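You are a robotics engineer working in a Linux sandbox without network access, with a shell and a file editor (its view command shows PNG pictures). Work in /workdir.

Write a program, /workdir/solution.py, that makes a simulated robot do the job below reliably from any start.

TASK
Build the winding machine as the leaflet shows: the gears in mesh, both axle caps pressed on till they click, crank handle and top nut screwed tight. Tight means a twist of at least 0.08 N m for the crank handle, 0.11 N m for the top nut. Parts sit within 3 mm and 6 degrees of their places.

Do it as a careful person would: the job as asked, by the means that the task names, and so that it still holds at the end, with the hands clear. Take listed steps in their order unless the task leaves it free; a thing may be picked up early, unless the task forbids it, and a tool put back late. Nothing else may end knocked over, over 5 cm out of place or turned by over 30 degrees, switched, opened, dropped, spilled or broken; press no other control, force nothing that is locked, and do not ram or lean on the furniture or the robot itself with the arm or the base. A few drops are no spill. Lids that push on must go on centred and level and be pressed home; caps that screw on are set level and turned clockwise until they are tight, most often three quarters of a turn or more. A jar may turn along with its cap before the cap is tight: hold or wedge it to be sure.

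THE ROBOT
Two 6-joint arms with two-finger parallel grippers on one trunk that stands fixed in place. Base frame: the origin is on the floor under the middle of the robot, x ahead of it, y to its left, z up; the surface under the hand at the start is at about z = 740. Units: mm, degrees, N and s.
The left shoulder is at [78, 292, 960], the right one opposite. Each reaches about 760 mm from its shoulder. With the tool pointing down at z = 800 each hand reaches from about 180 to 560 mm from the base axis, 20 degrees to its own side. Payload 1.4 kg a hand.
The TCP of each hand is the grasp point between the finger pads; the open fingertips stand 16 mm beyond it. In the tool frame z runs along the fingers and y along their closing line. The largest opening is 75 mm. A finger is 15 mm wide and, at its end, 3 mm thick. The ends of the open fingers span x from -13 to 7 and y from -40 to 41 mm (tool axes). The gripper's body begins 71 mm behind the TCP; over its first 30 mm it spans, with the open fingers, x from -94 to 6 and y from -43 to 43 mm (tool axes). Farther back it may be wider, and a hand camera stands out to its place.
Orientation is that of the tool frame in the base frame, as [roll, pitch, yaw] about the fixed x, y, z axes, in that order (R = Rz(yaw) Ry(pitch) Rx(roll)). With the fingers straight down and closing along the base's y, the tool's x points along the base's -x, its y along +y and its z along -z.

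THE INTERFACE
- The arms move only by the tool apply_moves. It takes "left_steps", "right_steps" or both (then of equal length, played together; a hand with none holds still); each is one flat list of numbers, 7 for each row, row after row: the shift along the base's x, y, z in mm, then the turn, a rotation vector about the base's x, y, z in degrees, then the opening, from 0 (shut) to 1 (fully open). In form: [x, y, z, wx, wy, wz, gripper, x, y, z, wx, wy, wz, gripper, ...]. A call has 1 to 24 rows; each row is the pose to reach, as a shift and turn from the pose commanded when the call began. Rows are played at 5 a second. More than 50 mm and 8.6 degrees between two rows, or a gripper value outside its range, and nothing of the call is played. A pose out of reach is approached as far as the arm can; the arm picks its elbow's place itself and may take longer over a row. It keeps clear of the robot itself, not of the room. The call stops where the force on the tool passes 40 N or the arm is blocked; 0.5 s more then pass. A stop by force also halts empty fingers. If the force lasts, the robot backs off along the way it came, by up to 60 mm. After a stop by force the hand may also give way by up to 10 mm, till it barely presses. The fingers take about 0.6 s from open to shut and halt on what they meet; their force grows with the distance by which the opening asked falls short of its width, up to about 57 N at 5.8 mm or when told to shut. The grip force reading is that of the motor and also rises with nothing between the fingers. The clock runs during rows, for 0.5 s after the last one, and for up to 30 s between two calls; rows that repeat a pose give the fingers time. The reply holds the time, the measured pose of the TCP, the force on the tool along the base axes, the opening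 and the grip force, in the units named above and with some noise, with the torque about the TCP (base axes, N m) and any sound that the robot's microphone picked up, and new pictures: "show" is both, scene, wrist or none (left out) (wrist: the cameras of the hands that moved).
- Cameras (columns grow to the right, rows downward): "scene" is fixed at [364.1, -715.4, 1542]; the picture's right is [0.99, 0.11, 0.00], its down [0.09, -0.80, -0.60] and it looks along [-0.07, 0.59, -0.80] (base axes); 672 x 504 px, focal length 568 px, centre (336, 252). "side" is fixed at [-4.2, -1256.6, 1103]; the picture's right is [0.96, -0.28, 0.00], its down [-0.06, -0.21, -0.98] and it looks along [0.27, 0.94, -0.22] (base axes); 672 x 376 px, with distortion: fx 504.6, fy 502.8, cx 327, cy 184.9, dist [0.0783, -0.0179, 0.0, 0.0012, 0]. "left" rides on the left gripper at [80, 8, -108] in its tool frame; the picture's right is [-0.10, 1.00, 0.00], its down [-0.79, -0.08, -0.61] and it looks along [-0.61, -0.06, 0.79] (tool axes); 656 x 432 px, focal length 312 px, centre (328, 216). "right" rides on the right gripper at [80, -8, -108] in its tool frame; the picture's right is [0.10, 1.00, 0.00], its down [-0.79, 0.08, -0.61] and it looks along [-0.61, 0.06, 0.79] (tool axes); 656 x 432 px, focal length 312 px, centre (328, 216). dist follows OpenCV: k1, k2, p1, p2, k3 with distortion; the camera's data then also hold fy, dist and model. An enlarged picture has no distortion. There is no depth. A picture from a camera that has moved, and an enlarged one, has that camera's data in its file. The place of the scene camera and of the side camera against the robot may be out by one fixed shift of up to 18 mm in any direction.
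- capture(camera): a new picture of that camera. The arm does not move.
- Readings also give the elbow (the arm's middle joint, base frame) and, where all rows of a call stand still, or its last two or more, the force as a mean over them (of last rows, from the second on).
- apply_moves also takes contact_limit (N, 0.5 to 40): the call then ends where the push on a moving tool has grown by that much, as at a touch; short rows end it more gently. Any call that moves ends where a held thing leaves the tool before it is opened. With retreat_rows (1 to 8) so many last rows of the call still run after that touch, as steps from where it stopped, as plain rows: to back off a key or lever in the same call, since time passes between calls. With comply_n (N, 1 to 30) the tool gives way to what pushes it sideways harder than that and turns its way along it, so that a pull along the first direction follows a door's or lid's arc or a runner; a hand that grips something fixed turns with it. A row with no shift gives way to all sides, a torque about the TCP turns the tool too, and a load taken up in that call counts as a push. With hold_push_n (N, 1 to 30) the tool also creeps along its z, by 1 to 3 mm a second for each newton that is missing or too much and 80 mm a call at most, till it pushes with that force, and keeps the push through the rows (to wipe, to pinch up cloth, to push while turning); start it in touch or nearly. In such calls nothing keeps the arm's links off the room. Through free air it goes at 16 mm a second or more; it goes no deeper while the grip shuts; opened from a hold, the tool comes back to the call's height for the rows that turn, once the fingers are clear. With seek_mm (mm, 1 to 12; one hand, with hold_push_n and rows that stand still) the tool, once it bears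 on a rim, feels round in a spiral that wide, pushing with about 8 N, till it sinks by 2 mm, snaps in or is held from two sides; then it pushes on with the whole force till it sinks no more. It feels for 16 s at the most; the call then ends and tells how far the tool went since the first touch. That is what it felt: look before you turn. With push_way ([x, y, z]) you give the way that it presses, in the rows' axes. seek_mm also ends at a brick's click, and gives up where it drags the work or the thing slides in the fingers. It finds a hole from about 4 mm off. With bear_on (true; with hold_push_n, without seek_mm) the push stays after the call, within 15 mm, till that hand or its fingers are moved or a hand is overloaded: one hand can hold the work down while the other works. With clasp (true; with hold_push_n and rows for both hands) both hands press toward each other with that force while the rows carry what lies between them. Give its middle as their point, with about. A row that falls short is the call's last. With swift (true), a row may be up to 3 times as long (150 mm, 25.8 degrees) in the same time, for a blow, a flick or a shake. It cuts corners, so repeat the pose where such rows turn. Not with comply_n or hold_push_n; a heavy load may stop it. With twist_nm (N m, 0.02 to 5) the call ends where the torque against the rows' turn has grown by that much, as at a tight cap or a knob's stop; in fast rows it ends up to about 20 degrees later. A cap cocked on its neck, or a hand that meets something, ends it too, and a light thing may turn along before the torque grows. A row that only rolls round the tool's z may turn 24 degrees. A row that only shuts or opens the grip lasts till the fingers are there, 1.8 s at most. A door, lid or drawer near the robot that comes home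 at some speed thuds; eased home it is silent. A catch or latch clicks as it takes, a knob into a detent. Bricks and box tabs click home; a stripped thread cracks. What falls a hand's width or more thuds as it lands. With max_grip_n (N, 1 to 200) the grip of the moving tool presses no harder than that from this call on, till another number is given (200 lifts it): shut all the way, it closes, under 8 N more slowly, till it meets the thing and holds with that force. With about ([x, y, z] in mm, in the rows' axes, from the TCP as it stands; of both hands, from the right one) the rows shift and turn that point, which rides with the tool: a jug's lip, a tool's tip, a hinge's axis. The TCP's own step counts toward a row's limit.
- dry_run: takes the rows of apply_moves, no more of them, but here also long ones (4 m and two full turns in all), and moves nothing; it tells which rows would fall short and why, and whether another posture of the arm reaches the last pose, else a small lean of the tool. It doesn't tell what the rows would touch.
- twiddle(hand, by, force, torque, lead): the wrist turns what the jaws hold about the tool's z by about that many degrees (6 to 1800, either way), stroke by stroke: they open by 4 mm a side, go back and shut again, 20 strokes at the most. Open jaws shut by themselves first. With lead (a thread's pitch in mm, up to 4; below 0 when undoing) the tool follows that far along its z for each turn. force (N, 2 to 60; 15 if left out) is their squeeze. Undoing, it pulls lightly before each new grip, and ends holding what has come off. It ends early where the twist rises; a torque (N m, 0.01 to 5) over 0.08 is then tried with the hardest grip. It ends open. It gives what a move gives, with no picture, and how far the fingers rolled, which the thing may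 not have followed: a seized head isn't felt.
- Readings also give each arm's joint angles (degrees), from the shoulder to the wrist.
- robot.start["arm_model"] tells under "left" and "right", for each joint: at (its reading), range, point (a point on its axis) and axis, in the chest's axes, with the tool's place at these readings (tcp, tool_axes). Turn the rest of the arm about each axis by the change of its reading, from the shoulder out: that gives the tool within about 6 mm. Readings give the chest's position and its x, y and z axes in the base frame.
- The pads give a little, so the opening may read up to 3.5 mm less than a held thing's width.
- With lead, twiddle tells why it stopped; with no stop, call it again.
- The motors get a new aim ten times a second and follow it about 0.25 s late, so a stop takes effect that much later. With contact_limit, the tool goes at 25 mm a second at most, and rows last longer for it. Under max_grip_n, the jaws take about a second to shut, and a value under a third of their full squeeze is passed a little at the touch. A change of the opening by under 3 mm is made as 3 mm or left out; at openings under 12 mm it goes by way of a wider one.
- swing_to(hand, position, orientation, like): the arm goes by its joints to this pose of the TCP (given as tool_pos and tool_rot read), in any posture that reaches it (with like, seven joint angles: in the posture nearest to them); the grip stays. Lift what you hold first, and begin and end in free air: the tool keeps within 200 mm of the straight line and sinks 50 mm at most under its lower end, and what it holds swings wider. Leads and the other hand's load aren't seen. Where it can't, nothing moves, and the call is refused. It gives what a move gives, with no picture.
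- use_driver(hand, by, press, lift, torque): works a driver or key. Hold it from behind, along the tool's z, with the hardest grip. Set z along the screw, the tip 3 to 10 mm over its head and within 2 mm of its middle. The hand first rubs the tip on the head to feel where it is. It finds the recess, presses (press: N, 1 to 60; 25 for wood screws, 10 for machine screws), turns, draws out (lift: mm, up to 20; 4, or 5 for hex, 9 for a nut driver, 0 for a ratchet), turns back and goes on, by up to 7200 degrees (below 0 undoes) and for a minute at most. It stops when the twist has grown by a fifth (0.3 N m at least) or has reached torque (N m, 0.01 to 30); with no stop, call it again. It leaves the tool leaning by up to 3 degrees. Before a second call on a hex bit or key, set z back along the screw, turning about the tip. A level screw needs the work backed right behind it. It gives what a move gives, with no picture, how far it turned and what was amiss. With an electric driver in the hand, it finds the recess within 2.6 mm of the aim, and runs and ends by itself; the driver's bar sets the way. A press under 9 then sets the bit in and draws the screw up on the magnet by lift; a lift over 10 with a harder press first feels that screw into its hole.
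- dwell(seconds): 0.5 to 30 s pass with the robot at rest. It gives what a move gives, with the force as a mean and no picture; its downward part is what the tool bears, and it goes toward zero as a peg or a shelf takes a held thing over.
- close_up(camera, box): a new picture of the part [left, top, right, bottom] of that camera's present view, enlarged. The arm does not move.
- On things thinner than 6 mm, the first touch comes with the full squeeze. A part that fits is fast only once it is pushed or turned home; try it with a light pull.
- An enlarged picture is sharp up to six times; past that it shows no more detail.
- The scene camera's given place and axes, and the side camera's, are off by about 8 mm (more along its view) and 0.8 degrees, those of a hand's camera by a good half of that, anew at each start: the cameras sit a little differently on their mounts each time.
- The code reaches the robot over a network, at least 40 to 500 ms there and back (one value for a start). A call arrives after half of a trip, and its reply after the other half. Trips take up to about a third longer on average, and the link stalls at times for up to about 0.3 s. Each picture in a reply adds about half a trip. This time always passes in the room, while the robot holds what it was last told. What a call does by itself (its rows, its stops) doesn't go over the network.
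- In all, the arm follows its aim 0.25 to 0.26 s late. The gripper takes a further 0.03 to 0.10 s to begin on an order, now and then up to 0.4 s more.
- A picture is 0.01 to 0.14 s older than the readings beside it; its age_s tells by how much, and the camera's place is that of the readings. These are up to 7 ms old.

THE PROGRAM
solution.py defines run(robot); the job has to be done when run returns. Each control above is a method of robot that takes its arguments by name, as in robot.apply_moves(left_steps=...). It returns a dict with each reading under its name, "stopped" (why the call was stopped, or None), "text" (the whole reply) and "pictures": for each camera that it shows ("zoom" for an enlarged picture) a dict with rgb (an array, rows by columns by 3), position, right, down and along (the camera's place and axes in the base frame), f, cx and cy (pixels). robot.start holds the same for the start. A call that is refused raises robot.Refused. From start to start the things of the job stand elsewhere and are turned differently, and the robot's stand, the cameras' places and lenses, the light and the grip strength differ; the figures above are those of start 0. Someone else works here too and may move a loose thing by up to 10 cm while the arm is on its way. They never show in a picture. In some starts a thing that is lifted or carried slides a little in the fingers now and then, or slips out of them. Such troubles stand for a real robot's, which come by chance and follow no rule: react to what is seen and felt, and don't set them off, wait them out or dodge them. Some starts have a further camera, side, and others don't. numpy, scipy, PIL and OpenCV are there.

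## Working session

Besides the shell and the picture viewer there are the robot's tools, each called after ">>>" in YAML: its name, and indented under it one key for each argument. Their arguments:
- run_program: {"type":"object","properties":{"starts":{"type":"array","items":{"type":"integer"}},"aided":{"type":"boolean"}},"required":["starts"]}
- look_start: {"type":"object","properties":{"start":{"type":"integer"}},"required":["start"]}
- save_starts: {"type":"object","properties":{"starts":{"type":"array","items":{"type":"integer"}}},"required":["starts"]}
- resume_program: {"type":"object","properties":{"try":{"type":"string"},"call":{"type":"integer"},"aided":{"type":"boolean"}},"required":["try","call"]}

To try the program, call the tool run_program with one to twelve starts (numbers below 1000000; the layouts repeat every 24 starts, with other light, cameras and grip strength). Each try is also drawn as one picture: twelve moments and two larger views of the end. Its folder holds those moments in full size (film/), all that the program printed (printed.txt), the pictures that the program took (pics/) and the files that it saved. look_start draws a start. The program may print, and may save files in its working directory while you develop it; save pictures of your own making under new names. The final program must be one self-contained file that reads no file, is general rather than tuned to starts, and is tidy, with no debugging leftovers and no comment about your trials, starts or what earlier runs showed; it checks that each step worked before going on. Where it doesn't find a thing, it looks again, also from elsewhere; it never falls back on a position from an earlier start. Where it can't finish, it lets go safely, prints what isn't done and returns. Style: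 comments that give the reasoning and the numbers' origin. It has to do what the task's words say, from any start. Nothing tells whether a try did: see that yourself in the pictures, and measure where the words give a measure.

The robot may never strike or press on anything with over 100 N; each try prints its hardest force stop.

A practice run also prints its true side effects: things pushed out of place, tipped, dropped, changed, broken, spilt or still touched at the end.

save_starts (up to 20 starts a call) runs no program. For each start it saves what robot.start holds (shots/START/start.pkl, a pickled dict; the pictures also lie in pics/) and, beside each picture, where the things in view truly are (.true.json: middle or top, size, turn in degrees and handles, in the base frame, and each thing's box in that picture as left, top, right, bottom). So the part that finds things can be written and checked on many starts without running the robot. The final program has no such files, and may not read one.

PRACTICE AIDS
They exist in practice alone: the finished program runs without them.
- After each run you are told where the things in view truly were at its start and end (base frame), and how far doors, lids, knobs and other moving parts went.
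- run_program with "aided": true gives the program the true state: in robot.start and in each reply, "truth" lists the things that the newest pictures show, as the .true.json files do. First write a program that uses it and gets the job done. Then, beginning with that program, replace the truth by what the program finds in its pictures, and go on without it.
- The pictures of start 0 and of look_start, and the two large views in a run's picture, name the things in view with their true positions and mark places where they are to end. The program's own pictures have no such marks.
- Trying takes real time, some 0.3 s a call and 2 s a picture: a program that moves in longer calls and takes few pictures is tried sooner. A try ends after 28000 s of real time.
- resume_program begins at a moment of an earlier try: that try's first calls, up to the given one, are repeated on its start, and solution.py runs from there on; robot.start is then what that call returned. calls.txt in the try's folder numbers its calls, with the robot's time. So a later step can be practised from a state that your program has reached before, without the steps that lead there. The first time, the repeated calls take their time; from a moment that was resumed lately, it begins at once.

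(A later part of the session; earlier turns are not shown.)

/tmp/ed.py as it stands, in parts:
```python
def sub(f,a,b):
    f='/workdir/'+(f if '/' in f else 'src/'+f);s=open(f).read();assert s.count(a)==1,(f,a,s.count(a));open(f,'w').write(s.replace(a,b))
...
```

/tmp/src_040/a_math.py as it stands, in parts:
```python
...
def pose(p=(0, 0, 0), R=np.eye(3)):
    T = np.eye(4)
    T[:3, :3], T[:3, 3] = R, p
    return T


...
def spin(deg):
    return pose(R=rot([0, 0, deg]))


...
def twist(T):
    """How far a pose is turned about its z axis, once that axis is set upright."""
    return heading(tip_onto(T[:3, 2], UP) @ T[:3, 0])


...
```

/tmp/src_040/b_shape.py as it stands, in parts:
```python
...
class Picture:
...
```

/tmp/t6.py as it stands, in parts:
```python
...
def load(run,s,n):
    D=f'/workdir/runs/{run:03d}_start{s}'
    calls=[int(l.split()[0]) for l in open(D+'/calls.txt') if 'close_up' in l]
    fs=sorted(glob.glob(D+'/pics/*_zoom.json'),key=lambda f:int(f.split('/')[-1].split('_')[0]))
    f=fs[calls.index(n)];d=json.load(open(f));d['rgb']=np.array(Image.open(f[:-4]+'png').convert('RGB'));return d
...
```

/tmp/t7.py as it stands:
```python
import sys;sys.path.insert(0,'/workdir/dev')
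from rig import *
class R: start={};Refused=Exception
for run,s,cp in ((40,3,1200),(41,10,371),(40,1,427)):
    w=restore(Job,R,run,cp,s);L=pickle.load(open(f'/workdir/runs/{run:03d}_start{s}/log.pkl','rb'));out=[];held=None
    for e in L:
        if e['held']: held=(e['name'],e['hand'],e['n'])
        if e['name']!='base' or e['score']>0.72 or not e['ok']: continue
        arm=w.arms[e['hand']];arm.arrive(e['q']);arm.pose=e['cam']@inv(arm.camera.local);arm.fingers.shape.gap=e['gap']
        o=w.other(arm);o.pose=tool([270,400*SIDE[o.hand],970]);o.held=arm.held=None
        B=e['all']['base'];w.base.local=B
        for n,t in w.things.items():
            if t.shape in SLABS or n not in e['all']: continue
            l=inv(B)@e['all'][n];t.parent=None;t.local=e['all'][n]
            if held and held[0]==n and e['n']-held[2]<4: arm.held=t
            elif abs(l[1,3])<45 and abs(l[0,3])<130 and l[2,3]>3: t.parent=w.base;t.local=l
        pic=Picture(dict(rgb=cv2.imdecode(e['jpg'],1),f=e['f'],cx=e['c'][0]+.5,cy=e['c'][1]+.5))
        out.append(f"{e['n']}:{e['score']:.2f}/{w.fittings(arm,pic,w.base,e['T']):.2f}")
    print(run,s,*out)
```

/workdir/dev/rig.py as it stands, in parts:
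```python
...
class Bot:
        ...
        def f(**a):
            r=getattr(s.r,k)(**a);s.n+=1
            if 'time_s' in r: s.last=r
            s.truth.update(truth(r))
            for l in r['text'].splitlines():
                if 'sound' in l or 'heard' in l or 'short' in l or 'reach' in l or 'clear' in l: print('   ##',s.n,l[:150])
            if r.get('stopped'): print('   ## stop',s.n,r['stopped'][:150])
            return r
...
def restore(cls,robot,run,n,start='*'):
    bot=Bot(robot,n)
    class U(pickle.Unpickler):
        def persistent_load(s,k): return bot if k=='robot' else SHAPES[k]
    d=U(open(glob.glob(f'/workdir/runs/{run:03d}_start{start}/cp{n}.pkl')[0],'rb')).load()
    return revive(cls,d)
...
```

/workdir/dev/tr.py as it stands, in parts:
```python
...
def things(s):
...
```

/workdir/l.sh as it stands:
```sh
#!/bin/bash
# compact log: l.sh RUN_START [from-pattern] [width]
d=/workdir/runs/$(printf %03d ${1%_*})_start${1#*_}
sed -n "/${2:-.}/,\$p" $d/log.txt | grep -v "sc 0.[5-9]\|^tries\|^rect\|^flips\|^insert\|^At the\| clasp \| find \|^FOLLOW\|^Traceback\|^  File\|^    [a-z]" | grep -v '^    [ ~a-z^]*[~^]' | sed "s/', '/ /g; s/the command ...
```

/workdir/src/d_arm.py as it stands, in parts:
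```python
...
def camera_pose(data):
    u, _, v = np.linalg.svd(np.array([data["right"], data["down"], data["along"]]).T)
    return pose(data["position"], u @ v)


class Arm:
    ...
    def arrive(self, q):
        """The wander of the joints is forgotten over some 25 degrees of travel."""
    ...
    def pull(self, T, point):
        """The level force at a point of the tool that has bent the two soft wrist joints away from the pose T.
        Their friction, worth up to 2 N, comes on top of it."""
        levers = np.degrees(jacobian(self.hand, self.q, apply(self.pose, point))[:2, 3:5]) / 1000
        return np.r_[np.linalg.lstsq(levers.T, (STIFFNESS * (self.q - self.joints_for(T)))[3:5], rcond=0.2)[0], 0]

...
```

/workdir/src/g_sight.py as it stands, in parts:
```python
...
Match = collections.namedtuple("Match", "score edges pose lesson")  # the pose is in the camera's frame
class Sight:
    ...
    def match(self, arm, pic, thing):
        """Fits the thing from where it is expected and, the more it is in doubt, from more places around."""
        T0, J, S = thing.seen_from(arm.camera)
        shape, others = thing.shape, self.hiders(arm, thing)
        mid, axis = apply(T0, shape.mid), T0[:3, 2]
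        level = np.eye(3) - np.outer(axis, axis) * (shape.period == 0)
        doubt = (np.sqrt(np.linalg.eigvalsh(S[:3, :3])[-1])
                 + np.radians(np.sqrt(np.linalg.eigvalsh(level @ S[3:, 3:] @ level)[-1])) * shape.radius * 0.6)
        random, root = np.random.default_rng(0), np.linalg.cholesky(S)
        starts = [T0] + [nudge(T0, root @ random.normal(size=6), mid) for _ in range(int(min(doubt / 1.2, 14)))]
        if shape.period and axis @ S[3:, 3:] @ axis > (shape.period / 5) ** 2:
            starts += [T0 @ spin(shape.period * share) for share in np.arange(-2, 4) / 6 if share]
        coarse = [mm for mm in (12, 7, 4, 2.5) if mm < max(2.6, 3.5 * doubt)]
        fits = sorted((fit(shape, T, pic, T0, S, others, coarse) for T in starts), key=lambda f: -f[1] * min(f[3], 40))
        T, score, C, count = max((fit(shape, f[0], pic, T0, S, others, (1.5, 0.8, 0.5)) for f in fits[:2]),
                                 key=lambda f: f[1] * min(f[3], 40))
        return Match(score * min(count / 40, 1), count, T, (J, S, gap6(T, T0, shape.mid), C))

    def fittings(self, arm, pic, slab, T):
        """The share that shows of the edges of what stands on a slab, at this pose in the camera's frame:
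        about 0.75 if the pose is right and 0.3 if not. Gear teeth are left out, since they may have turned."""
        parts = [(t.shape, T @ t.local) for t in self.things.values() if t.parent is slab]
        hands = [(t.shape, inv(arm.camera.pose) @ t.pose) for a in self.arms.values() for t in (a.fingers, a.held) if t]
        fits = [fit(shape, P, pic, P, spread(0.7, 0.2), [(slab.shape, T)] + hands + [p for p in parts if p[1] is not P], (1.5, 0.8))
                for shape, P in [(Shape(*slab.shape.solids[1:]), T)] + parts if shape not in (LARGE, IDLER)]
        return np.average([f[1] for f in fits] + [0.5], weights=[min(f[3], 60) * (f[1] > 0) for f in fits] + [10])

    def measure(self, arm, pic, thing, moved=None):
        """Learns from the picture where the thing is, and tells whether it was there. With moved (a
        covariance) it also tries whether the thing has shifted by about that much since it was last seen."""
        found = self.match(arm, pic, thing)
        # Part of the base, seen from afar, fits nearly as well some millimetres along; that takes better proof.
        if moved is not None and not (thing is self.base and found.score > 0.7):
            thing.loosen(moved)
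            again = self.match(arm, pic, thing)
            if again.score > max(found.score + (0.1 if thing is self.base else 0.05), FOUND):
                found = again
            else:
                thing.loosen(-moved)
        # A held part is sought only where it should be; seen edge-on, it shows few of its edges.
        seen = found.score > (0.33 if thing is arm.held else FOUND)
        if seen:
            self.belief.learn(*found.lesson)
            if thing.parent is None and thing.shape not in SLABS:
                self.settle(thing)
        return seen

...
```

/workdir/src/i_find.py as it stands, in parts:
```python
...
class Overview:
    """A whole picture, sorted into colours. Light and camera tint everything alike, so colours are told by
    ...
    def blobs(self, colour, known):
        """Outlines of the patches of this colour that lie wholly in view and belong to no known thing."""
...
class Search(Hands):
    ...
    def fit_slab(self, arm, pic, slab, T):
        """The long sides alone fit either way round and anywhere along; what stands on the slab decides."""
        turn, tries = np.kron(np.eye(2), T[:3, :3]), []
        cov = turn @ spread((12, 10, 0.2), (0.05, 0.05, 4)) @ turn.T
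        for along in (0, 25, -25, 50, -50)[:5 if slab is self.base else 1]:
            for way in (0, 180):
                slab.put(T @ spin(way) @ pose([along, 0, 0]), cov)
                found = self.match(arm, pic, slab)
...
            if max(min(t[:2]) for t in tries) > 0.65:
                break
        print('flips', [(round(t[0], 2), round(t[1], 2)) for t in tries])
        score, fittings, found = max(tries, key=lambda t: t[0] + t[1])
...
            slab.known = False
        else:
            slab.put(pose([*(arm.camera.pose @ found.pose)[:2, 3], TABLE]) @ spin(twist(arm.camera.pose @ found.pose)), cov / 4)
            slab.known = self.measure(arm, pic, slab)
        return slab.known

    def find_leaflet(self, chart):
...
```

```bash
cd /workdir; cat > /tmp/e7.py <<'E'
from ed import *
sub('g_sight.py','weights=[min(f[3], 60) * (f[1] > 0) for f in fits] + [10])','weights=[min(f[3], 60) * f[1] for f in fits] + [5])')
sub('g_sight.py','''        return Match(score * min''','''        if thing is self.base:
            # Its long sides fit as well a little farther along; what stands on it does not.
            score = min(score, 2 * self.fittings(arm, pic, thing, T) - 0.5)
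        return Match(score * min''')
sub('g_sight.py','''        # Part of the base, seen from afar, fits nearly as well some millimetres along; that takes better proof.
        if moved is not None and not (thing is self.base and found.score > 0.7):''','''        if moved is not None and not (thing is self.base and found.score > 0.75):''')
sub('g_sight.py','found.score + (0.1 if thing is self.base else 0.05)','found.score + 0.05 * (1 + (thing is self.base))')
sub('i_find.py','''                tries.append((found.score, self.fittings(arm, pic, slab, found.pose), found))
            if max(min(t[:2]) for t in tries) > 0.65:
                break
        print('flips', [(round(t[0], 2), round(t[1], 2)) for t in tries])
        score, fittings, found = max(tries, key=lambda t: t[0] + t[1])
        if score < 0.55 or fittings < 0.52 * (slab is self.base):
            slab.known = False
        else:
            slab.put(pose([*(arm.camera.pose @ found.pose)[:2, 3], TABLE]) @ spin(twist(arm.camera.pose @ found.pose)), cov / 4)
            slab.known = self.measure(arm, pic, slab)
        return slab.known
''','''                tries.append((found.score + self.fittings(arm, pic, slab, found.pose), found.score, found.pose))
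            if max(t[1] for t in tries) > 0.68:
                break
        print('flips', [(round(float(t[0] - t[1]), 2), round(float(t[1]), 2)) for t in tries])
        _, score, seen = max(tries, key=lambda t: t[0])
        T = arm.camera.pose @ seen
        slab.put(pose([*T[:2, 3], TABLE]) @ spin(twist(T)), cov / 4)
        slab.known = score > 0.55 and self.measure(arm, pic, slab)
        return slab.known
''')
E
PYTHONPATH=/tmp python3 /tmp/e7.py; cd /tmp/w; python3 /tmp/t7.py | cut -c1-700;  python3 /tmp/t6.py 2>&1 | grep -- "->" | awk '{print $2,$3,$7,$8,$9,$10,$11,$12}' | tr '\n' '|'
```

```text
40 3 396:0.71/0.76 400:0.72/0.73 477:0.54/0.75 995:0.65/0.75 999:0.63/0.77 1005:0.61/0.76 1011:0.71/0.74
41 10 93:0.71/0.63 404:0.69/0.72 405:0.72/0.69 441:0.59/0.23 443:0.57/0.20 446:0.44/0.32 463:0.61/0.25 477:0.62/0.24 488:0.62/0.23 499:0.62/0.24
40 1 83:0.59/0.58 143:0.71/0.68 291:0.66/0.67 297:0.70/0.63 301:0.72/0.66 307:0.71/0.65 370:0.71/0.76 442:0.59/0.33 444:0.64/0.76 470:0.68/0.70 475:0.63/0.43 478:0.51/0.32 488:0.48/0.28 502:0.62/0.23 506:0.63/0.22 510:0.50/0.22 520:0.50/0.23 576:0.68/0.75 605:0.68/0.73 608:0.69/0.72 613:0.63/0.38 616:0.47/0.29 626:0.45/0.29 630:0.65/0.31 634:0.55/0.31 644:0.47/0.31 648:0.65/0.29 652:0.66/0.27 662:0.48/0.28 674:0.66/0.70 716:0.68/0.71 719:0.69/0.72 724:0.62/0.35 727:0.53/0.31 737:0.46/0.29 741:0.68/0.28 745:0.67/0.29 755:0.49/0.26 759:0.68/0.28 763:0.69/0.28 773:0.49/0.26 791:0.69/0.73 794:0.70/0.73 799:0.62/0.34 802:0.53/0.29 812:0.48/0.31 816:0.64/0.32 820:0.66/0.31 830:0.47/0.29 834:0.68/0
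41 10 True [536. -86.] -170 8s |41 10 True [536. -86.] -170 10s |41 10 True [535. -87.] -170 3s |41 10 True [536. -87.] -170 4s |41 10 True [536. -87.] -170 3s |41 10 True [536. -87.] -170 4s |40 1 True [457. 58.] 130 3s |40 1 True [457. 58.] 130 4s |40 1 True [455. 58.] 131 2s |40 1 True [456. 58.] 131 2s |40 1 True [457. 57.] 130 10s |40 1 True [457. 57.] 130 5s |40 0 True [385. -14.] 141 5s |40 0 True [385. -14.] 141 5s |40 0 True [385. -14.] 141 5s |40 0 True [385. -14.] 141 5s |40 0 True [385. -14.] 141 5s |40 0 True [385. -14.] 141 6s |40 4 True [431. -62.] 11 7s |40 4 True [431. -62.] 11 9s |40 4 True [430. -62.] 11 3s |40 4 True [431. -62.] 11 3s |40 4 True [431. -60.] 11 11s |40 4 True [431. -60.] 11 15s |40 2 True [497. -49.] -70 3s |40 2 True [497. -50.] -70 4s |40 2 True [497. -50.] -70 8s |40 2 True [497. -50.] -70 9s |40 2 True [497. -49.] -70 3s |40 2 True [498. -49.] -70 3s |
```

```bash
cd /workdir; cat > /tmp/t8.py <<'E'
import sys;sys.path.insert(0,'/tmp');sys.path.insert(0,'/workdir/dev')
from t6 import *
w=restore(Job,R,40,743,3);w.things['winding core'].shape=CORE
arm=w.arms['right'];d=load(40,3,9);arm.arrive(ik(arm.hand,camera_pose(d)@inv(arm.mount)))
v=Overview(Picture(d),arm.camera.pose,arm.camera.local,arm.fingers.shape)
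print([len(list(v.blobs(c,[t for t in w.things.values() if t.known]))) for c in ('red','brass','wood')])
T=arm.pose;arm.arrive(arm.q+[0,0,0,2,0,0]);print(arm.pull(T,PAD),(arm.pose-T)[:3,3])
arm.arrive(arm.q+[0,0,0,-2,2,0]);print(arm.pull(T,PAD),(arm.pose-T)[:3,3])
E
cd /tmp/w; python3 /tmp/t8.py; cd /workdir; python3 -c "import solution"; cat solution.py | head -12
```

```text
[0, 0, 0]
[-1.11 -0.8   0.  ] [-6.64 -4.71 -1.39]
[ 1.16 -1.62  0.  ] [ 3.28 -4.78  0.24]
import sys;sys.path.insert(0,'/workdir/dev')
from rig import *
trace(Carry,'take','hand_over','set_down','clasp','find','bring','enter','ease','lower','leave')
@guarded
def run(robot):
    w=Job(Bot(robot))
    try: w.prepare()
    finally: mark(w);compare(w)
    whole(w)
    w.retire(None);print('ALL DONE')
```

>>> run_program:
  starts: [0,1,2,4,5,6,7,8,9,10,11,12]
  aided: true

```text
start 0: the program ran to its end; ended at 2013 s after 1109 calls; force stops 0; side effects: none; picture: runs/042_start0/film.png
truly, at the start (base frame, mm): machine base middle [383.0, -14.0, 816.0], turned 141.0 degrees; large gear middle [473.0, -303.0, 757.0], turned -100.0 degrees; idler gear middle [271.0, -224.0, 756.0], turned -34.0 degrees; spindle gear middle [280.0, -297.0, 780.0], turned 169.0 degrees; yarn plate middle [513.0, 318.0, 754.0], turned -14.0 degrees; winding core middle [282.0, 250.0, 776.0], turned -97.0 degrees; yarn guide middle [432.0, 359.0, 801.0], turned 4.0 degrees; axle cap middle [273.0, -424.0, 750.0], turned 75.0 degrees; axle cap middle [503.0, -392.0, 753.0], turned -118.0 degrees; crank handle middle [378.0, -450.0, 753.0], turned -178.0 degrees; top nut middle [497.0, 206.0, 754.0], turned -161.0 degrees; machine parts board middle [377.0, 295.0, 751.0], turned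 -86.0 degrees; gear board middle [403.0, -327.0, 749.0], turned -100.0 degrees; machine leaflet middle [687.0, -78.0, 873.0], turned -89.0 degrees
truly, at the end (base frame, mm): machine base middle [385.0, -12.0, 816.0], turned 141.0 degrees; large gear middle [327.0, 35.0, 775.0], turned -11.0 degrees; idler gear middle [388.0, -15.0, 775.0], turned -69.0 degrees; spindle gear middle [421.0, -41.0, 798.0], turned -129.0 degrees; yarn plate middle [421.0, -41.0, 812.0], turned 53.0 degrees; winding core middle [421.0, -41.0, 850.0], turned -37.0 degrees; yarn guide middle [478.0, -88.0, 801.0], turned -39.0 degrees; axle cap middle [327.0, 35.0, 794.0], turned -127.0 degrees; axle cap middle [388.0, -14.0, 794.0], turned -8.0 degrees; crank handle middle [364.0, 27.0, 796.0], turned -133.0 degrees; top nut middle [421.0, -41.0, 890.0], turned -169.0 degrees; gear board middle [403.0, -327.0, 749.0], turned -100.0 degrees; machine parts board middle [377.0, 295.0, 751.0], turned -86.0 degrees
truly, parts that move: light switch rocker turns from -7 (shut) to 7 (open) degrees: 7 at the start, 7 to 7 on the way, 7 at the end

start 1: the program ran to its end; ended at 524 s after 267 calls; force stops 0; side effects: none; picture: runs/042_start1/film.png
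truly, at the start (base frame, mm): machine base middle [460.0, 65.0, 816.0], turned 131.0 degrees; large gear middle [622.0, -218.0, 757.0], turned 85.0 degrees; idler gear middle [471.0, -144.0, 757.0], turned -126.0 degrees; spindle gear middle [407.0, -346.0, 778.0], turned -17.0 degrees; yarn plate middle [541.0, 299.0, 754.0], turned 169.0 degrees; winding core middle [429.0, 456.0, 776.0], turned 70.0 degrees; yarn guide middle [559.0, 448.0, 801.0], turned -4.0 degrees; axle cap middle [364.0, -130.0, 747.0], turned -92.0 degrees; axle cap middle [498.0, -265.0, 753.0], turned -175.0 degrees; crank handle middle [359.0, -292.0, 750.0], turned -162.0 degrees; top nut middle [669.0, 468.0, 748.0], turned -41.0 degrees; gear board middle [525.0, -227.0, 749.0], turned -92.0 degrees; machine parts board middle [495.0, 393.0, 751.0], turned -94.0 degrees
truly, at the end (base frame, mm): machine base middle [450.0, 52.0, 816.0], turned 127.0 degrees; large gear middle [622.0, -218.0, 757.0], turned 85.0 degrees; idler gear middle [471.0, -144.0, 757.0], turned -126.0 degrees; spindle gear middle [478.0, 16.0, 798.0], turned 25.0 degrees; yarn plate middle [541.0, 299.0, 754.0], turned 169.0 degrees; winding core middle [429.0, 456.0, 776.0], turned 70.0 degrees; yarn guide middle [559.0, 448.0, 801.0], turned -4.0 degrees; axle cap middle [364.0, -130.0, 747.0], turned -92.0 degrees; axle cap middle [498.0, -265.0, 753.0], turned -175.0 degrees; crank handle middle [359.0, -292.0, 750.0], turned -162.0 degrees; top nut middle [669.0, 468.0, 748.0], turned -41.0 degrees; machine parts board middle [495.0, 393.0, 751.0], turned -94.0 degrees; gear board middle [525.0, -227.0, 749.0], turned -92.0 degrees; light switch rocker middle [886.0, 550.0, 1193.0], turned to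 7.0 degrees (shut -7.0, open 7.0)
truly, parts that move: light switch rocker turns from -7 (shut) to 7 (open) degrees: 7 at the start, 7 to 7 on the way, 7 at the end
EXC Trouble('the spindle gear could not be fitted') ['run:89', 'run:9', 'whole:70', 'build:101']

start 2: the program ran to its end; ended at 1914 s after 1071 calls; force stops 0; side effects: none; picture: runs/042_start2/film.png
truly, at the start (base frame, mm): machine base middle [497.0, -49.0, 816.0], turned -70.0 degrees; large gear middle [616.0, -447.0, 757.0], turned 8.0 degrees; idler gear middle [345.0, -453.0, 756.0], turned -36.0 degrees; spindle gear middle [496.0, -259.0, 780.0], turned -12.0 degrees; yarn plate middle [517.0, 214.0, 754.0], turned 28.0 degrees; winding core middle [321.0, 201.0, 774.0], turned 137.0 degrees; yarn guide middle [510.0, 368.0, 801.0], turned 9.0 degrees; axle cap middle [377.0, -366.0, 753.0], turned 149.0 degrees; axle cap middle [361.0, -261.0, 753.0], turned 67.0 degrees; crank handle middle [602.0, -317.0, 755.0], turned 171.0 degrees; top nut middle [600.0, 365.0, 752.0], turned -90.0 degrees; gear board middle [478.0, -345.0, 749.0], turned -93.0 degrees; machine parts board middle [460.0, 300.0, 751.0], turned -81.0 degrees
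truly, at the end (base frame, mm): machine base middle [491.0, -50.0, 816.0], turned -73.0 degrees; large gear middle [514.0, -122.0, 775.0], turned 109.0 degrees; idler gear middle [491.0, -47.0, 775.0], turned 114.0 degrees; spindle gear middle [478.0, -6.0, 798.0], turned -152.0 degrees; yarn plate middle [478.0, -6.0, 812.0], turned -151.0 degrees; winding core middle [478.0, -6.0, 850.0], turned -60.0 degrees; yarn guide middle [456.0, 64.0, 801.0], turned -73.0 degrees; axle cap middle [514.0, -122.0, 794.0], turned 149.0 degrees; axle cap middle [490.0, -47.0, 794.0], turned 40.0 degrees; crank handle middle [502.0, -86.0, 796.0], turned -23.0 degrees; top nut middle [478.0, -7.0, 890.0], turned -131.0 degrees; gear board middle [478.0, -345.0, 749.0], turned -93.0 degrees; machine parts board middle [460.0, 300.0, 751.0], turned -81.0 degrees
truly, parts that move: light switch rocker turns from -7 (shut) to 7 (open) degrees: 7 at the start, 7 to 7 on the way, 7 at the end

start 4: the program ran to its end; ended at 1888 s after 1001 calls; force stops 0; side effects: none; picture: runs/042_start4/film.png
truly, at the start (base frame, mm): machine base middle [430.0, -60.0, 816.0], turned 10.0 degrees; large gear middle [518.0, -289.0, 757.0], turned 89.0 degrees; idler gear middle [306.0, -352.0, 754.0], turned 164.0 degrees; spindle gear middle [630.0, -257.0, 777.0], turned -86.0 degrees; yarn plate middle [321.0, 386.0, 754.0], turned 76.0 degrees; winding core middle [535.0, 286.0, 776.0], turned -112.0 degrees; yarn guide middle [502.0, 378.0, 801.0], turned 9.0 degrees; axle cap middle [605.0, -387.0, 753.0], turned 118.0 degrees; axle cap middle [366.0, -413.0, 753.0], turned -14.0 degrees; crank handle middle [363.0, -300.0, 755.0], turned -109.0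 degrees; top nut middle [314.0, 225.0, 751.0], turned 22.0 degrees; machine parts board middle [453.0, 309.0, 751.0], turned -81.0 degrees; gear board middle [466.0, -335.0, 749.0], turned -90.0 degrees
truly, at the end (base frame, mm): machine base middle [428.0, -61.0, 816.0], turned 11.0 degrees; large gear middle [502.0, -47.0, 775.0], turned -136.0 degrees; idler gear middle [425.0, -61.0, 775.0], turned -55.0 degrees; spindle gear middle [383.0, -70.0, 798.0], turned -152.0 degrees; yarn plate middle [383.0, -70.0, 812.0], turned -60.0 degrees; winding core middle [383.0, -70.0, 850.0], turned 120.0 degrees; yarn guide middle [310.0, -83.0, 801.0], turned 11.0 degrees; axle cap middle [502.0, -47.0, 794.0], turned -172.0 degrees; axle cap middle [425.0, -61.0, 794.0], turned 17.0 degrees; crank handle middle [474.0, -73.0, 796.0], turned -15.0 degrees; top nut middle [383.0, -69.0, 890.0], turned 69.0 degrees; gear board middle [466.0, -335.0, 749.0], turned -90.0 degrees; machine parts board middle [453.0, 309.0, 751.0], turned -81.0 degrees
truly, parts that move: light switch rocker turns from -7 (shut) to 7 (open) degrees: 7 at the start, 7 to 7 on the way, 7 at the end

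start 5: the program ran to its end; ended at 3375 s after 1567 calls; force stops 0; side effects: none; picture: runs/042_start5/film.png
truly, at the start (base frame, mm): machine base middle [357.0, 108.0, 816.0], turned -7.0 degrees; large gear middle [444.0, -193.0, 757.0], turned 100.0 degrees; idler gear middle [221.0, -275.0, 755.0], turned 142.0 degrees; spindle gear middle [244.0, -121.0, 780.0], turned 23.0 degrees; yarn plate middle [224.0, 412.0, 752.0], turned -17.0 degrees; winding core middle [417.0, 358.0, 776.0], turned 25.0 degrees; yarn guide middle [441.0, 458.0, 801.0], turned 1.0 degrees; axle cap middle [292.0, -282.0, 753.0], turned -166.0 degrees; axle cap middle [405.0, -284.0, 753.0], turned -74.0 degrees; crank handle middle [258.0, -192.0, 755.0], turned 138.0 degrees; top nut middle [299.0, 291.0, 754.0], turned 114.0 degrees; machine parts board middle [382.0, 397.0, 751.0], turned -89.0 degrees; gear board middle [376.0, -207.0, 749.0], turned -94.0 degrees; machine leaflet middle [636.0, 70.0, 873.0], turned -90.0 degrees
truly, at the end (base frame, mm): machine base middle [356.0, 112.0, 816.0], turned -6.0 degrees; large gear middle [431.0, 104.0, 775.0], turned -55.0 degrees; idler gear middle [353.0, 113.0, 775.0], turned 1.0 degrees; spindle gear middle [310.0, 117.0, 798.0], turned 93.0 degrees; yarn plate middle [310.0, 117.0, 812.0], turned -85.0 degrees; winding core middle [310.0, 117.0, 850.0], turned 5.0 degrees; yarn guide middle [441.0, 458.0, 801.0], turned 1.0 degrees; axle cap middle [431.0, 105.0, 794.0], turned 167.0 degrees; axle cap middle [353.0, 113.0, 794.0], turned -39.0 degrees; crank handle middle [452.0, 73.0, 796.0], turned -87.0 degrees; top nut middle [311.0, 117.0, 890.0], turned 118.0 degrees; gear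 board middle [376.0, -207.0, 749.0], turned -94.0 degrees; machine parts board middle [382.0, 397.0, 751.0], turned -89.0 degrees
EXC Trouble('the crank handle could not be fitted') ['run:89', 'run:9', 'whole:70', 'build:101']

start 6: the program ran to its end; ended at 1964 s after 1179 calls; force stops 0; side effects: none; picture: runs/042_start6/film.png
truly, at the start (base frame, mm): machine base middle [440.0, -132.0, 816.0], turned 62.0 degrees; large gear middle [523.0, -387.0, 757.0], turned -89.0 degrees; idler gear middle [312.0, -357.0, 756.0], turned 165.0 degrees; spindle gear middle [344.0, -459.0, 780.0], turned 138.0 degrees; yarn plate middle [564.0, 129.0, 754.0], turned -115.0 degrees; winding core middle [511.0, 301.0, 774.0], turned -177.0 degrees; yarn guide middle [526.0, 235.0, 801.0], turned 0.0 degrees; axle cap middle [566.0, -559.0, 747.0], turned -73.0 degrees; axle cap middle [426.0, -552.0, 747.0], turned 175.0 degrees; crank handle middle [429.0, -385.0, 755.0], turned 148.0 degrees; top nut middle [418.0, 194.0, 754.0], turned -54.0 degrees; gear board middle [459.0, -424.0, 749.0], turned -89.0 degrees; machine parts board middle [466.0, 175.0, 751.0], turned -90.0 degrees
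truly, at the end (base frame, mm): machine base middle [439.0, -133.0, 816.0], turned 62.0 degrees; large gear middle [474.0, -67.0, 775.0], turned 77.0 degrees; idler gear middle [437.0, -136.0, 775.0], turned -9.0 degrees; spindle gear middle [417.0, -174.0, 798.0], turned 26.0 degrees; yarn plate middle [417.0, -174.0, 812.0], turned 28.0 degrees; winding core middle [417.0, -174.0, 850.0], turned -152.0 degrees; yarn guide middle [382.0, -239.0, 801.0], turned 63.0 degrees; axle cap middle [437.0, -136.0, 794.0], turned 61.0 degrees; axle cap middle [474.0, -67.0, 794.0], turned -95.0 degrees; crank handle middle [482.0, -30.0, 796.0], turned -46.0 degrees; top nut middle [417.0, -174.0, 890.0], turned -62.0 degrees; gear board middle [459.0, -424.0, 749.0], turned -89.0 degrees; machine parts board middle [466.0, 175.0, 751.0], turned -90.0 degrees
truly, parts that move: light switch rocker turns from -7 (shut) to 7 (open) degrees: 7 at the start, 7 to 7 on the way, 7 at the end

start 7: the program ran to its end; ended at 1748 s after 1064 calls; force stops 0; side effects: none; picture: runs/042_start7/film.png
truly, at the start (base frame, mm): machine base middle [436.0, -110.0, 816.0], turned -99.0 degrees; large gear middle [532.0, -392.0, 757.0], turned 73.0 degrees; idler gear middle [306.0, -503.0, 756.0], turned -33.0 degrees; spindle gear middle [335.0, -386.0, 780.0], turned -49.0 degrees; yarn plate middle [599.0, 233.0, 754.0], turned 72.0 degrees; winding core middle [303.0, 141.0, 773.0], turned -83.0 degrees; yarn guide middle [520.0, 236.0, 801.0], turned 0.0 degrees; axle cap middle [388.0, -456.0, 753.0], turned 167.0 degrees; axle cap middle [493.0, -553.0, 750.0], turned -26.0 degrees; crank handle middle [390.0, -293.0, 749.0], turned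 -115.0 degrees; top nut middle [453.0, 293.0, 752.0], turned 31.0 degrees; gear board middle [452.0, -434.0, 749.0], turned -91.0 degrees; machine parts board middle [460.0, 176.0, 751.0], turned -90.0 degrees
truly, at the end (base frame, mm): machine base middle [433.0, -106.0, 816.0], turned -98.0 degrees; large gear middle [423.0, -180.0, 775.0], turned 157.0 degrees; idler gear middle [434.0, -102.0, 775.0], turned 36.0 degrees; spindle gear middle [439.0, -60.0, 798.0], turned -108.0 degrees; yarn plate middle [439.0, -60.0, 812.0], turned -106.0 degrees; winding core middle [439.0, -60.0, 850.0], turned 74.0 degrees; yarn guide middle [449.0, 13.0, 801.0], turned 82.0 degrees; axle cap middle [423.0, -180.0, 794.0], turned -127.0 degrees; axle cap middle [434.0, -102.0, 794.0], turned 135.0 degrees; crank handle middle [388.0, -165.0, 796.0], turned 105.0 degrees; top nut middle [439.0, -60.0, 890.0], turned -52.0 degrees; gear board middle [452.0, -434.0, 749.0], turned -91.0 degrees; machine parts board middle [460.0, 176.0, 751.0], turned -90.0 degrees
truly, parts that move: light switch rocker turns from -7 (shut) to 7 (open) degrees: 7 at the start, 7 to 7 on the way, 7 at the end

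start 8: the program ran to its end; ended at 2901 s after 1554 calls; force stops 0; side effects: gear winder leaflet is still touched; picture: runs/042_start8/film.png
truly, at the start (base frame, mm): machine base middle [395.0, -118.0, 816.0], turned -9.0 degrees; large gear middle [476.0, -304.0, 757.0], turned -35.0 degrees; idler gear middle [338.0, -274.0, 757.0], turned -14.0 degrees; spindle gear middle [467.0, -486.0, 778.0], turned -57.0 degrees; yarn plate middle [374.0, 187.0, 754.0], turned -106.0 degrees; winding core middle [573.0, 281.0, 770.0], turned 117.0 degrees; yarn guide middle [441.0, 285.0, 801.0], turned 10.0 degrees; axle cap middle [271.0, -336.0, 750.0], turned 118.0 degrees; axle cap middle [567.0, -427.0, 750.0], turned -132.0 degrees; crank handle middle [241.0, -409.0, 749.0], turned -180.0 degrees; top nut middle [260.0, 196.0, 754.0], turned 105.0 degrees; machine parts board middle [392.0, 215.0, 751.0], turned -80.0 degrees; gear board middle [419.0, -362.0, 749.0], turned -89.0 degrees; machine leaflet middle [678.0, -62.0, 873.0], turned -91.0 degrees
truly, at the end (base frame, mm): machine base middle [395.0, -120.0, 816.0], turned -10.0 degrees; large gear middle [469.0, -132.0, 775.0], turned -144.0 degrees; idler gear middle [392.0, -120.0, 775.0], turned 171.0 degrees; spindle gear middle [350.0, -112.0, 798.0], turned 151.0 degrees; yarn plate middle [350.0, -112.0, 812.0], turned -27.0 degrees; winding core middle [350.0, -112.0, 850.0], turned -117.0 degrees; yarn guide middle [441.0, 285.0, 801.0], turned 10.0 degrees; axle cap middle [392.0, -119.0, 794.0], turned 64.0 degrees; axle cap middle [469.0, -132.0, 794.0], turned -110.0 degrees; crank handle middle [439.0, -155.0, 796.0], turned -161.0 degrees; top nut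 middle [350.0, -112.0, 890.0], turned 53.0 degrees; machine leaflet middle [692.0, -57.0, 873.0], turned -92.0 degrees; machine parts board middle [392.0, 215.0, 751.0], turned -80.0 degrees; gear board middle [419.0, -362.0, 749.0], turned -89.0 degrees
truly, parts that move: light switch rocker turns from -7 (shut) to 7 (open) degrees: 7 at the start, 7 to 7 on the way, 7 at the end; door lever turns from 0 (shut) to 40 (open) degrees: -0 at the start, -0 to -0 on the way, -0 at the end
EXC Trouble('the crank handle could not be fitted') ['run:89', 'run:9', 'whole:70', 'build:101']

start 9: the program ran to its end; ended at 2161 s after 1108 calls; force stops 0; side effects: none; picture: runs/042_start9/film.png
truly, at the start (base frame, mm): machine base middle [390.0, -76.0, 816.0], turned 163.0 degrees; large gear middle [484.0, -384.0, 757.0], turned 27.0 degrees; idler gear middle [261.0, -474.0, 755.0], turned -160.0 degrees; spindle gear middle [339.0, -323.0, 778.0], turned 140.0 degrees; yarn plate middle [303.0, 170.0, 754.0], turned 59.0 degrees; winding core middle [367.0, 293.0, 776.0], turned 150.0 degrees; yarn guide middle [482.0, 241.0, 801.0], turned -2.0 degrees; axle cap middle [317.0, -552.0, 753.0], turned -174.0 degrees; axle cap middle [555.0, -517.0, 753.0], turned -112.0 degrees; crank handle middle [304.0, -389.0, 755.0], turned 91.0 degrees; top nut middle [257.0, 265.0, 748.0], turned 82.0 degrees; gear board middle [419.0, -443.0, 749.0], turned -89.0 degrees; machine parts board middle [420.0, 183.0, 751.0], turned -92.0 degrees
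truly, at the end (base frame, mm): machine base middle [384.0, -73.0, 816.0], turned 160.0 degrees; large gear middle [314.0, -47.0, 775.0], turned 13.0 degrees; idler gear middle [388.0, -75.0, 775.0], turned 139.0 degrees; spindle gear middle [428.0, -89.0, 798.0], turned -3.0 degrees; yarn plate middle [428.0, -89.0, 812.0], turned 179.0 degrees; winding core middle [428.0, -89.0, 850.0], turned -91.0 degrees; yarn guide middle [497.0, -115.0, 801.0], turned -21.0 degrees; axle cap middle [388.0, -74.0, 794.0], turned 24.0 degrees; axle cap middle [314.0, -47.0, 794.0], turned 117.0 degrees; crank handle middle [351.0, -39.0, 796.0], turned -97.0 degrees; top nut middle [428.0, -89.0, 890.0], turned 62.0 degrees; gear board middle [419.0, -443.0, 749.0], turned -89.0 degrees; machine parts board middle [420.0, 183.0, 751.0], turned -92.0 degrees

start 10: the program ran to its end; ended at 3773 s after 1789 calls; force stops 0; side effects: gear winder handle on the floor; picture: runs/042_start10/film.png
truly, at the start (base frame, mm): machine base middle [523.0, -115.0, 816.0], turned -178.0 degrees; large gear middle [577.0, -271.0, 757.0], turned 91.0 degrees; idler gear middle [423.0, -453.0, 756.0], turned -78.0 degrees; spindle gear middle [455.0, -293.0, 780.0], turned -153.0 degrees; yarn plate middle [717.0, 207.0, 754.0], turned -165.0 degrees; winding core middle [533.0, 343.0, 776.0], turned -126.0 degrees; yarn guide middle [644.0, 294.0, 801.0], turned -2.0 degrees; axle cap middle [432.0, -351.0, 753.0], turned 162.0 degrees; axle cap middle [496.0, -504.0, 750.0], turned 28.0 degrees; crank handle middle [678.0, -468.0, 755.0], turned -70.0 degrees; top nut middle [488.0, 120.0, 752.0], turned -1.0 degrees; machine parts board middle [582.0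, 235.0, 751.0], turned -92.0 degrees; gear board middle [566.0, -385.0, 749.0], turned -90.0 degrees
truly, at the end (base frame, mm): machine base middle [521.0, -113.0, 816.0], turned -177.0 degrees; large gear middle [447.0, -116.0, 775.0], turned 126.0 degrees; idler gear middle [525.0, -112.0, 775.0], turned -62.0 degrees; spindle gear middle [567.0, -110.0, 798.0], turned -164.0 degrees; yarn plate middle [568.0, -110.0, 812.0], turned -164.0 degrees; winding core middle [567.0, -110.0, 850.0], turned -164.0 degrees; yarn guide middle [644.0, 294.0, 801.0], turned -2.0 degrees; axle cap middle [525.0, -112.0, 794.0], turned 124.0 degrees; axle cap middle [447.0, -116.0, 794.0], turned 121.0 degrees; crank handle middle [70.0, -205.0, 9.0], turned 156.0 degrees; top nut middle [567.0, -110.0, 890.0], turned 72.0 degrees; machine parts board middle [582.0, 235.0, 751.0], turned -92.0 degrees; gear board middle [566.0, -385.0, 749.0], turned -90.0 degrees
truly, parts that move: light switch rocker turns from -7 (shut) to 7 (open) degrees: 7 at the start, 7 to 7 on the way, 7 at the end; door lever turns from 0 (shut) to 40 (open) degrees: -0 at the start, -0 to -0 on the way, -0 at the end
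EXC Trouble('the crank handle could not be fitted') ['run:89', 'run:9', 'whole:70', 'build:101']

start 11: the program ran to its end; ended at 2009 s after 1175 calls; force stops 0; side effects: none; picture: runs/042_start11/film.png
truly, at the start (base frame, mm): machine base middle [377.0, -55.0, 816.0], turned -161.0 degrees; large gear middle [488.0, -333.0, 757.0], turned -89.0 degrees; idler gear middle [363.0, -347.0, 757.0], turned -139.0 degrees; spindle gear middle [339.0, -462.0, 780.0], turned -27.0 degrees; yarn plate middle [406.0, 157.0, 754.0], turned 130.0 degrees; winding core middle [297.0, 255.0, 776.0], turned 97.0 degrees; yarn guide middle [467.0, 279.0, 801.0], turned -19.0 degrees; axle cap middle [259.0, -359.0, 747.0], turned 17.0 degrees; axle cap middle [552.0, -422.0, 753.0], turned -130.0 degrees; crank handle middle [284.0, -322.0, 755.0], turned -95.0 degrees; top nut middle [386.0, 289.0, 754.0], turned 152.0 degrees; machine parts board middle [391.0, 242.0, 751.0], turned -109.0 degrees; gear board middle [424.0, -370.0, 749.0], turned -89.0 degrees; machine leaflet middle [699.0, -49.0, 873.0], turned -90.0 degrees
truly, at the end (base frame, mm): machine base middle [377.0, -58.0, 816.0], turned -160.0 degrees; large gear middle [306.0, -83.0, 775.0], turned -139.0 degrees; idler gear middle [380.0, -57.0, 775.0], turned -21.0 degrees; spindle gear middle [420.0, -42.0, 798.0], turned -117.0 degrees; yarn plate middle [420.0, -42.0, 812.0], turned 65.0 degrees; winding core middle [420.0, -42.0, 850.0], turned -115.0 degrees; yarn guide middle [490.0, -17.0, 801.0], turned -161.0 degrees; axle cap middle [380.0, -57.0, 794.0], turned 151.0 degrees; axle cap middle [306.0, -83.0, 794.0], turned -98.0 degrees; crank handle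 middle [278.0, -108.0, 796.0], turned -65.0 degrees; top nut middle [420.0, -42.0, 890.0], turned 116.0 degrees; gear board middle [424.0, -370.0, 749.0], turned -89.0 degrees; machine parts board middle [391.0, 242.0, 751.0], turned -109.0 degrees
truly, parts that move: light switch rocker turns from -7 (shut) to 7 (open) degrees: 7 at the start, 7 to 7 on the way, 7 at the end

start 12: the program ran to its end; ended at 326 s after 209 calls; force stops 0; side effects: gear winder small is still touched; picture: runs/042_start12/film.png
truly, at the start (base frame, mm): machine base middle [501.0, 66.0, 816.0], turned -160.0 degrees; large gear middle [601.0, -175.0, 757.0], turned -17.0 degrees; idler gear middle [465.0, -211.0, 757.0], turned 10.0 degrees; spindle gear middle [415.0, -363.0, 778.0], turned -28.0 degrees; yarn plate middle [557.0, 297.0, 754.0], turned -108.0 degrees; winding core middle [541.0, 474.0, 774.0], turned -15.0 degrees; yarn guide middle [578.0, 395.0, 801.0], turned -18.0 degrees; axle cap middle [398.0, -175.0, 753.0], turned -49.0 degrees; axle cap middle [360.0, -272.0, 747.0], turned 146.0 degrees; crank handle middle [690.0, -320.0, 749.0], turned 25.0 degrees; top nut middle [442.0, 273.0, 754.0], turned -175.0 degrees; machine parts board middle [503.0, 356.0, 751.0], turned -108.0 degrees; gear board middle [522.0, -236.0, 749.0], turned -88.0 degrees
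truly, at the end (base frame, mm): machine base middle [531.0, 58.0, 817.0], turned -151.0 degrees; large gear middle [601.0, -175.0, 757.0], turned -17.0 degrees; idler gear middle [465.0, -211.0, 757.0], turned 10.0 degrees; spindle gear middle [577.0, 85.0, 913.0], turned 40.0 degrees; yarn plate middle [557.0, 297.0, 754.0], turned -108.0 degrees; winding core middle [541.0, 474.0, 774.0], turned -15.0 degrees; yarn guide middle [578.0, 395.0, 801.0], turned -18.0 degrees; axle cap middle [398.0, -175.0, 753.0], turned -49.0 degrees; axle cap middle [360.0, -272.0, 747.0], turned 146.0 degrees; crank handle middle [690.0, -320.0, 749.0], turned 25.0 degrees; top nut middle [442.0, 273.0, 754.0], turned -175.0 degrees; machine leaflet middle [800.0, 62.0, 873.0], turned -90.0 degrees; machine parts board middle [503.0, 356.0, 751.0], turned -108.0 degrees; gear board middle [522.0, -236.0, 749.0], turned -88.0 degrees
EXC Trouble('the spindle gear could not be fitted') ['run:89', 'run:9', 'whole:70', 'build:101']
```

```bash
cd /workdir; for s in 0 2 4 6 7 9 11; do echo "-- $s: $(grep -c ^TROUBLE runs/042_start$s/log.txt) troubles"; grep ^TROUBLE runs/042_start$s/log.txt | sed "s/', '/ /g; s/TROUBLE//" | cut -c1-150; grep ^wind runs/042_start$s/log.txt | tail -4 | cut -c6-60 | tr '\n' '|'; echo; done
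```

```text
-- 0: 4 troubles
 487 the top nut is not where it was ['build:93 obtain:226 take:91 see:72 __init__:15']
 748 the base is not where it was ['start_thread:206 leave:227 height:233 see_base:81 see:72 __init__:15']
 987 the yarn guide is not where it was ['build:93 put_guide:121 enter:185 check:162 see:72 __init__:15']
 1028 the yarn guide is not where it was ['put_guide:121 enter:188 lower:218 check:162 see:72 __init__:15']
1480 0.051 12.4 4.6 0.23 [385.0, -12.0]|1490 0.083 16.1 4.7 0.26 [385.0, -12.0]|1500 0.093 18.4 4.8 0.24 [385.0, -12.0]|1510 0.122 17.6 4.7 0.21 [385.0, -12.0]|
-- 2: 0 troubles
1480 0.064 13.6 2.3 0.16 [495.0, -48.0]|1490 0.060 11.8 2.7 0.22 [495.0, -48.0]|1500 0.083 14.3 4.0 0.27 [494.0, -48.0]|1510 0.073 15.4 8.7 0.26 [492.0, -50.0]|
-- 4: 0 troubles
1430 0.053 5.2 0.3 0.12 [428.0, -61.0]|1440 0.067 6.9 0.4 0.19 [428.0, -61.0]|1450 0.093 8.4 0.4 0.24 [428.0, -61.0]|1460 0.110 13.3 0.5 0.25 [428.0, -61.0]|
-- 6: 3 troubles
 529 the right arm was stopped in row 7 (right hand): the held thing left the tool ['show_underside:91 go:29 travel:185 follow:160 send:125 heed:131']
 871 the base is not where it was ['start_thread:206 leave:227 height:233 see_base:81 see:72 __init__:15']
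 1121 the yarn guide does not go on ['build:93 put_guide:121 enter:190']
1430 0.052 6.0 3.8 0.15 [439.0, -133.0]|1440 0.059 6.7 3.9 0.24 [439.0, -133.0]|1460 0.037 10.1 0.0 0.19 [439.0, -133.0]|1480 0.107 18.9 0.3 0.3 [439.0, -133.0]|
-- 7: 1 troubles
 1011 the yarn guide does not go on ['build:93 put_guide:121 enter:190']
1500 0.078 13.9 2.0 0.23 [433.0, -105.0]|1510 0.085 14.8 2.1 0.35 [433.0, -105.0]|1520 0.087 16.2 2.3 0.31 [433.0, -105.0]|1530 0.105 18.2 2.3 0.36 [433.0, -106.0]|
-- 9: 3 troubles
 62 the spindle gear is not where it was ['build:93 obtain:226 take:91 see:72 __init__:15']
 985 the yarn guide is not where it was ['build:93 put_guide:121 enter:185 check:162 see:72 __init__:15']
 1014 the yarn guide is not where it was ['build:93 put_guide:121 enter:185 check:162 see:72 __init__:15']
1440 0.045 9.3 0.5 0.26 [388.0, -78.0]|1460 0.036 8.8 0.0 0.21 [388.0, -78.0]|1480 0.088 15.3 4.3 0.31 [388.0, -77.0]|1490 0.084 15.0 11.0 0.27 [384.0, -73.0]|
-- 11: 6 troubles
 345 the first cap does not go on ['build:93 put_cap:148 ease:213']
 371 the right arm fell 38 mm short ['build:93 put_cap:147 hover:130 line:193 follow:164']
 526 the left arm was stopped in row 7 (left hand): the held thing left the tool ['bring:245 go:29 travel:185 follow:160 send:125 heed:131']
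 676 the base is not where it was ['put_core:116 leave:227 height:233 see_base:81 see:72 __init__:15']
 699 the top nut is not where it was ['build:93 obtain:226 take:91 see:72 __init__:15']
 968 the crank handle is not where it was ['build:93 put_handle:231 start_thread:206 leave:227 height:241 __init__:15']
1460 0.066 8.9 0.0 0.26 [377.0, -58.0]|1470 0.068 10.3 0.0 0.22 [377.0, -58.0]|1480 0.079 11.5 0.0 0.27 [377.0, -58.0]|1490 0.111 14.8 0.0 0.33 [377.0, -58.0]|
```

```bash
cd /workdir; ./l.sh 42_1 "===== spindle" 150 | head -48; echo; ./l.sh 42_12 "===== spindle" 150 | head -36
```

```text
===== spindle gear
 74 take right spindle gear 17.7 -> 1.00
 80 bring right 145.0 -> 
 96 lower right 121.0 0.0 2.5 0.0 -> 118.54
 96 enter right 127.5 6.5 -> 
   ## stop 119 stopped in row 4 (right hand): it sank and bears again, or is held from two sides; 
   121 r dle gear f712 sc 0.36 0.68 d [ 0.4 -0.5 -3.4  6.   0.6  0.8] 0.6s
 123 ease right 118.0 -> 
   ## stop 124 stopped in row 24 (right hand): the arm was blocked; 
TROUBLE 125 the right arm was stopped in row 24 (right hand): the arm was blocked ['put_spindle:44 lower:217 line:193 follow:160 send:125 heed:131']
TROUBLE 131 the right arm fell 34 mm short ['build:89 recover:52 free_hands:45 rise:199 line:193 follow:164']
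TROUBLE 137 the right arm fell 36 mm short ['build:89 recover:52 free_hands:45 rise:199 line:193 follow:164']
TROUBLE 143 the right arm fell 31 mm short ['build:89 recover:52 free_hands:45 rise:199 line:193 follow:164']
rose -2.307112828195045
   152 r base     f807 sc 0.00 0.00 d [0. 0. 0. 0. 0. 0.] FAILED
TROUBLE 152 the base is not where it was ['free_hands:43 leave:227 height:233 see_base:81 see:72 __init__:15']
   164 l base     f1208 sc 0.36 0.36 d [0. 0. 0. 0. 0. 0.] FAILED
TROUBLE 164 the base is not where it was ['build:89 recover:65 height:233 see_base:81 see:72 __init__:15']
TROUBLE 267 the spindle gear is not to be seen ['build:93 obtain:218 find:310']
TROUBLE 267 the spindle gear could not be fitted ['build:101']
a_math.Trouble: the spindle gear could not be fitted

===== spindle gear
 83 take right spindle gear 17.7 -> 1.00
 89 bring right 145.0 -> 
   104 r base     f569 sc 0.22 d [0. 0. 0. 0. 0. 0.] FAILED
 104 lower right 121.0 0.0 2.5 0.0 -> 119.53
 104 enter right 127.5 6.5 -> 
   114 r base     f566 sc 0.26 d [0. 0. 0. 0. 0. 0.] FAILED
   118 r base     f572 sc 0.26 d [0. 0. 0. 0. 0. 0.] FAILED
   130 r base     f570 sc 0.22 d [0. 0. 0. 0. 0. 0.] FAILED
   ## stop 131 stopped in row 4 (right hand): it sank and bears again, or is held from two sides; 
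   133 r dle gear f663 sc 0.48 0.74 d [ 0.6  0.3 -3.8  7.2  0.9  1.1] 0.5s
   135 r base     f495 sc 0.00 d [0. 0. 0. 0. 0. 0.] FAILED
 135 ease right 118.0 -> 
TROUBLE 138 the right arm fell 103 mm short ['build:93 put_spindle:44 lower:217 line:193 follow:164']
TROUBLE 144 the right arm fell 30 mm short ['build:89 recover:52 free_hands:45 rise:199 line:193 follow:164']
TROUBLE 150 the right arm fell 30 mm short ['build:89 recover:52 free_hands:45 rise:199 line:193 follow:164']
   156 r dle gear f647 sc 0.37 0.76 d [ 0.6  1.5 -4.4  7.2  0.4  1.3] 0.5s
 168 bring right 145.0 -> 
   172 r base     f336 sc 0.47 d [-1.9 -0.7 -1.   0.1 -0.1 -0.1] 0.2s
   183 r base     f340 sc 0.00 d [0. 0. 0. 0. 0. 0.] FAILED
 183 lower right 121.0 0.0 2.5 0.0 -> 121.32
 183 enter right 127.5 6.5 -> 
   195 r base     f344 sc 0.00 d [0. 0. 0. 0. 0. 0.] FAILED
 195 ease right 118.0 -> 
   ## stop 196 stopped in row 24 (right hand): the arm was blocked; 
TROUBLE 197 the right arm was stopped in row 24 (right hand): the arm was blocked ['put_spindle:44 lower:217 line:193 follow:160 send:125 heed:131']
TROUBLE 203 the right arm fell 34 mm short ['build:89 recover:52 free_hands:45 rise:199 line:193 follow:164']
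TROUBLE 209 the right arm fell 35 mm short ['build:89 recover:52 free_hands:45 rise:199 line:193 follow:164']
TROUBLE 209 the spindle gear could not be fitted ['build:101']
a_math.Trouble: the spindle gear could not be fitted
```

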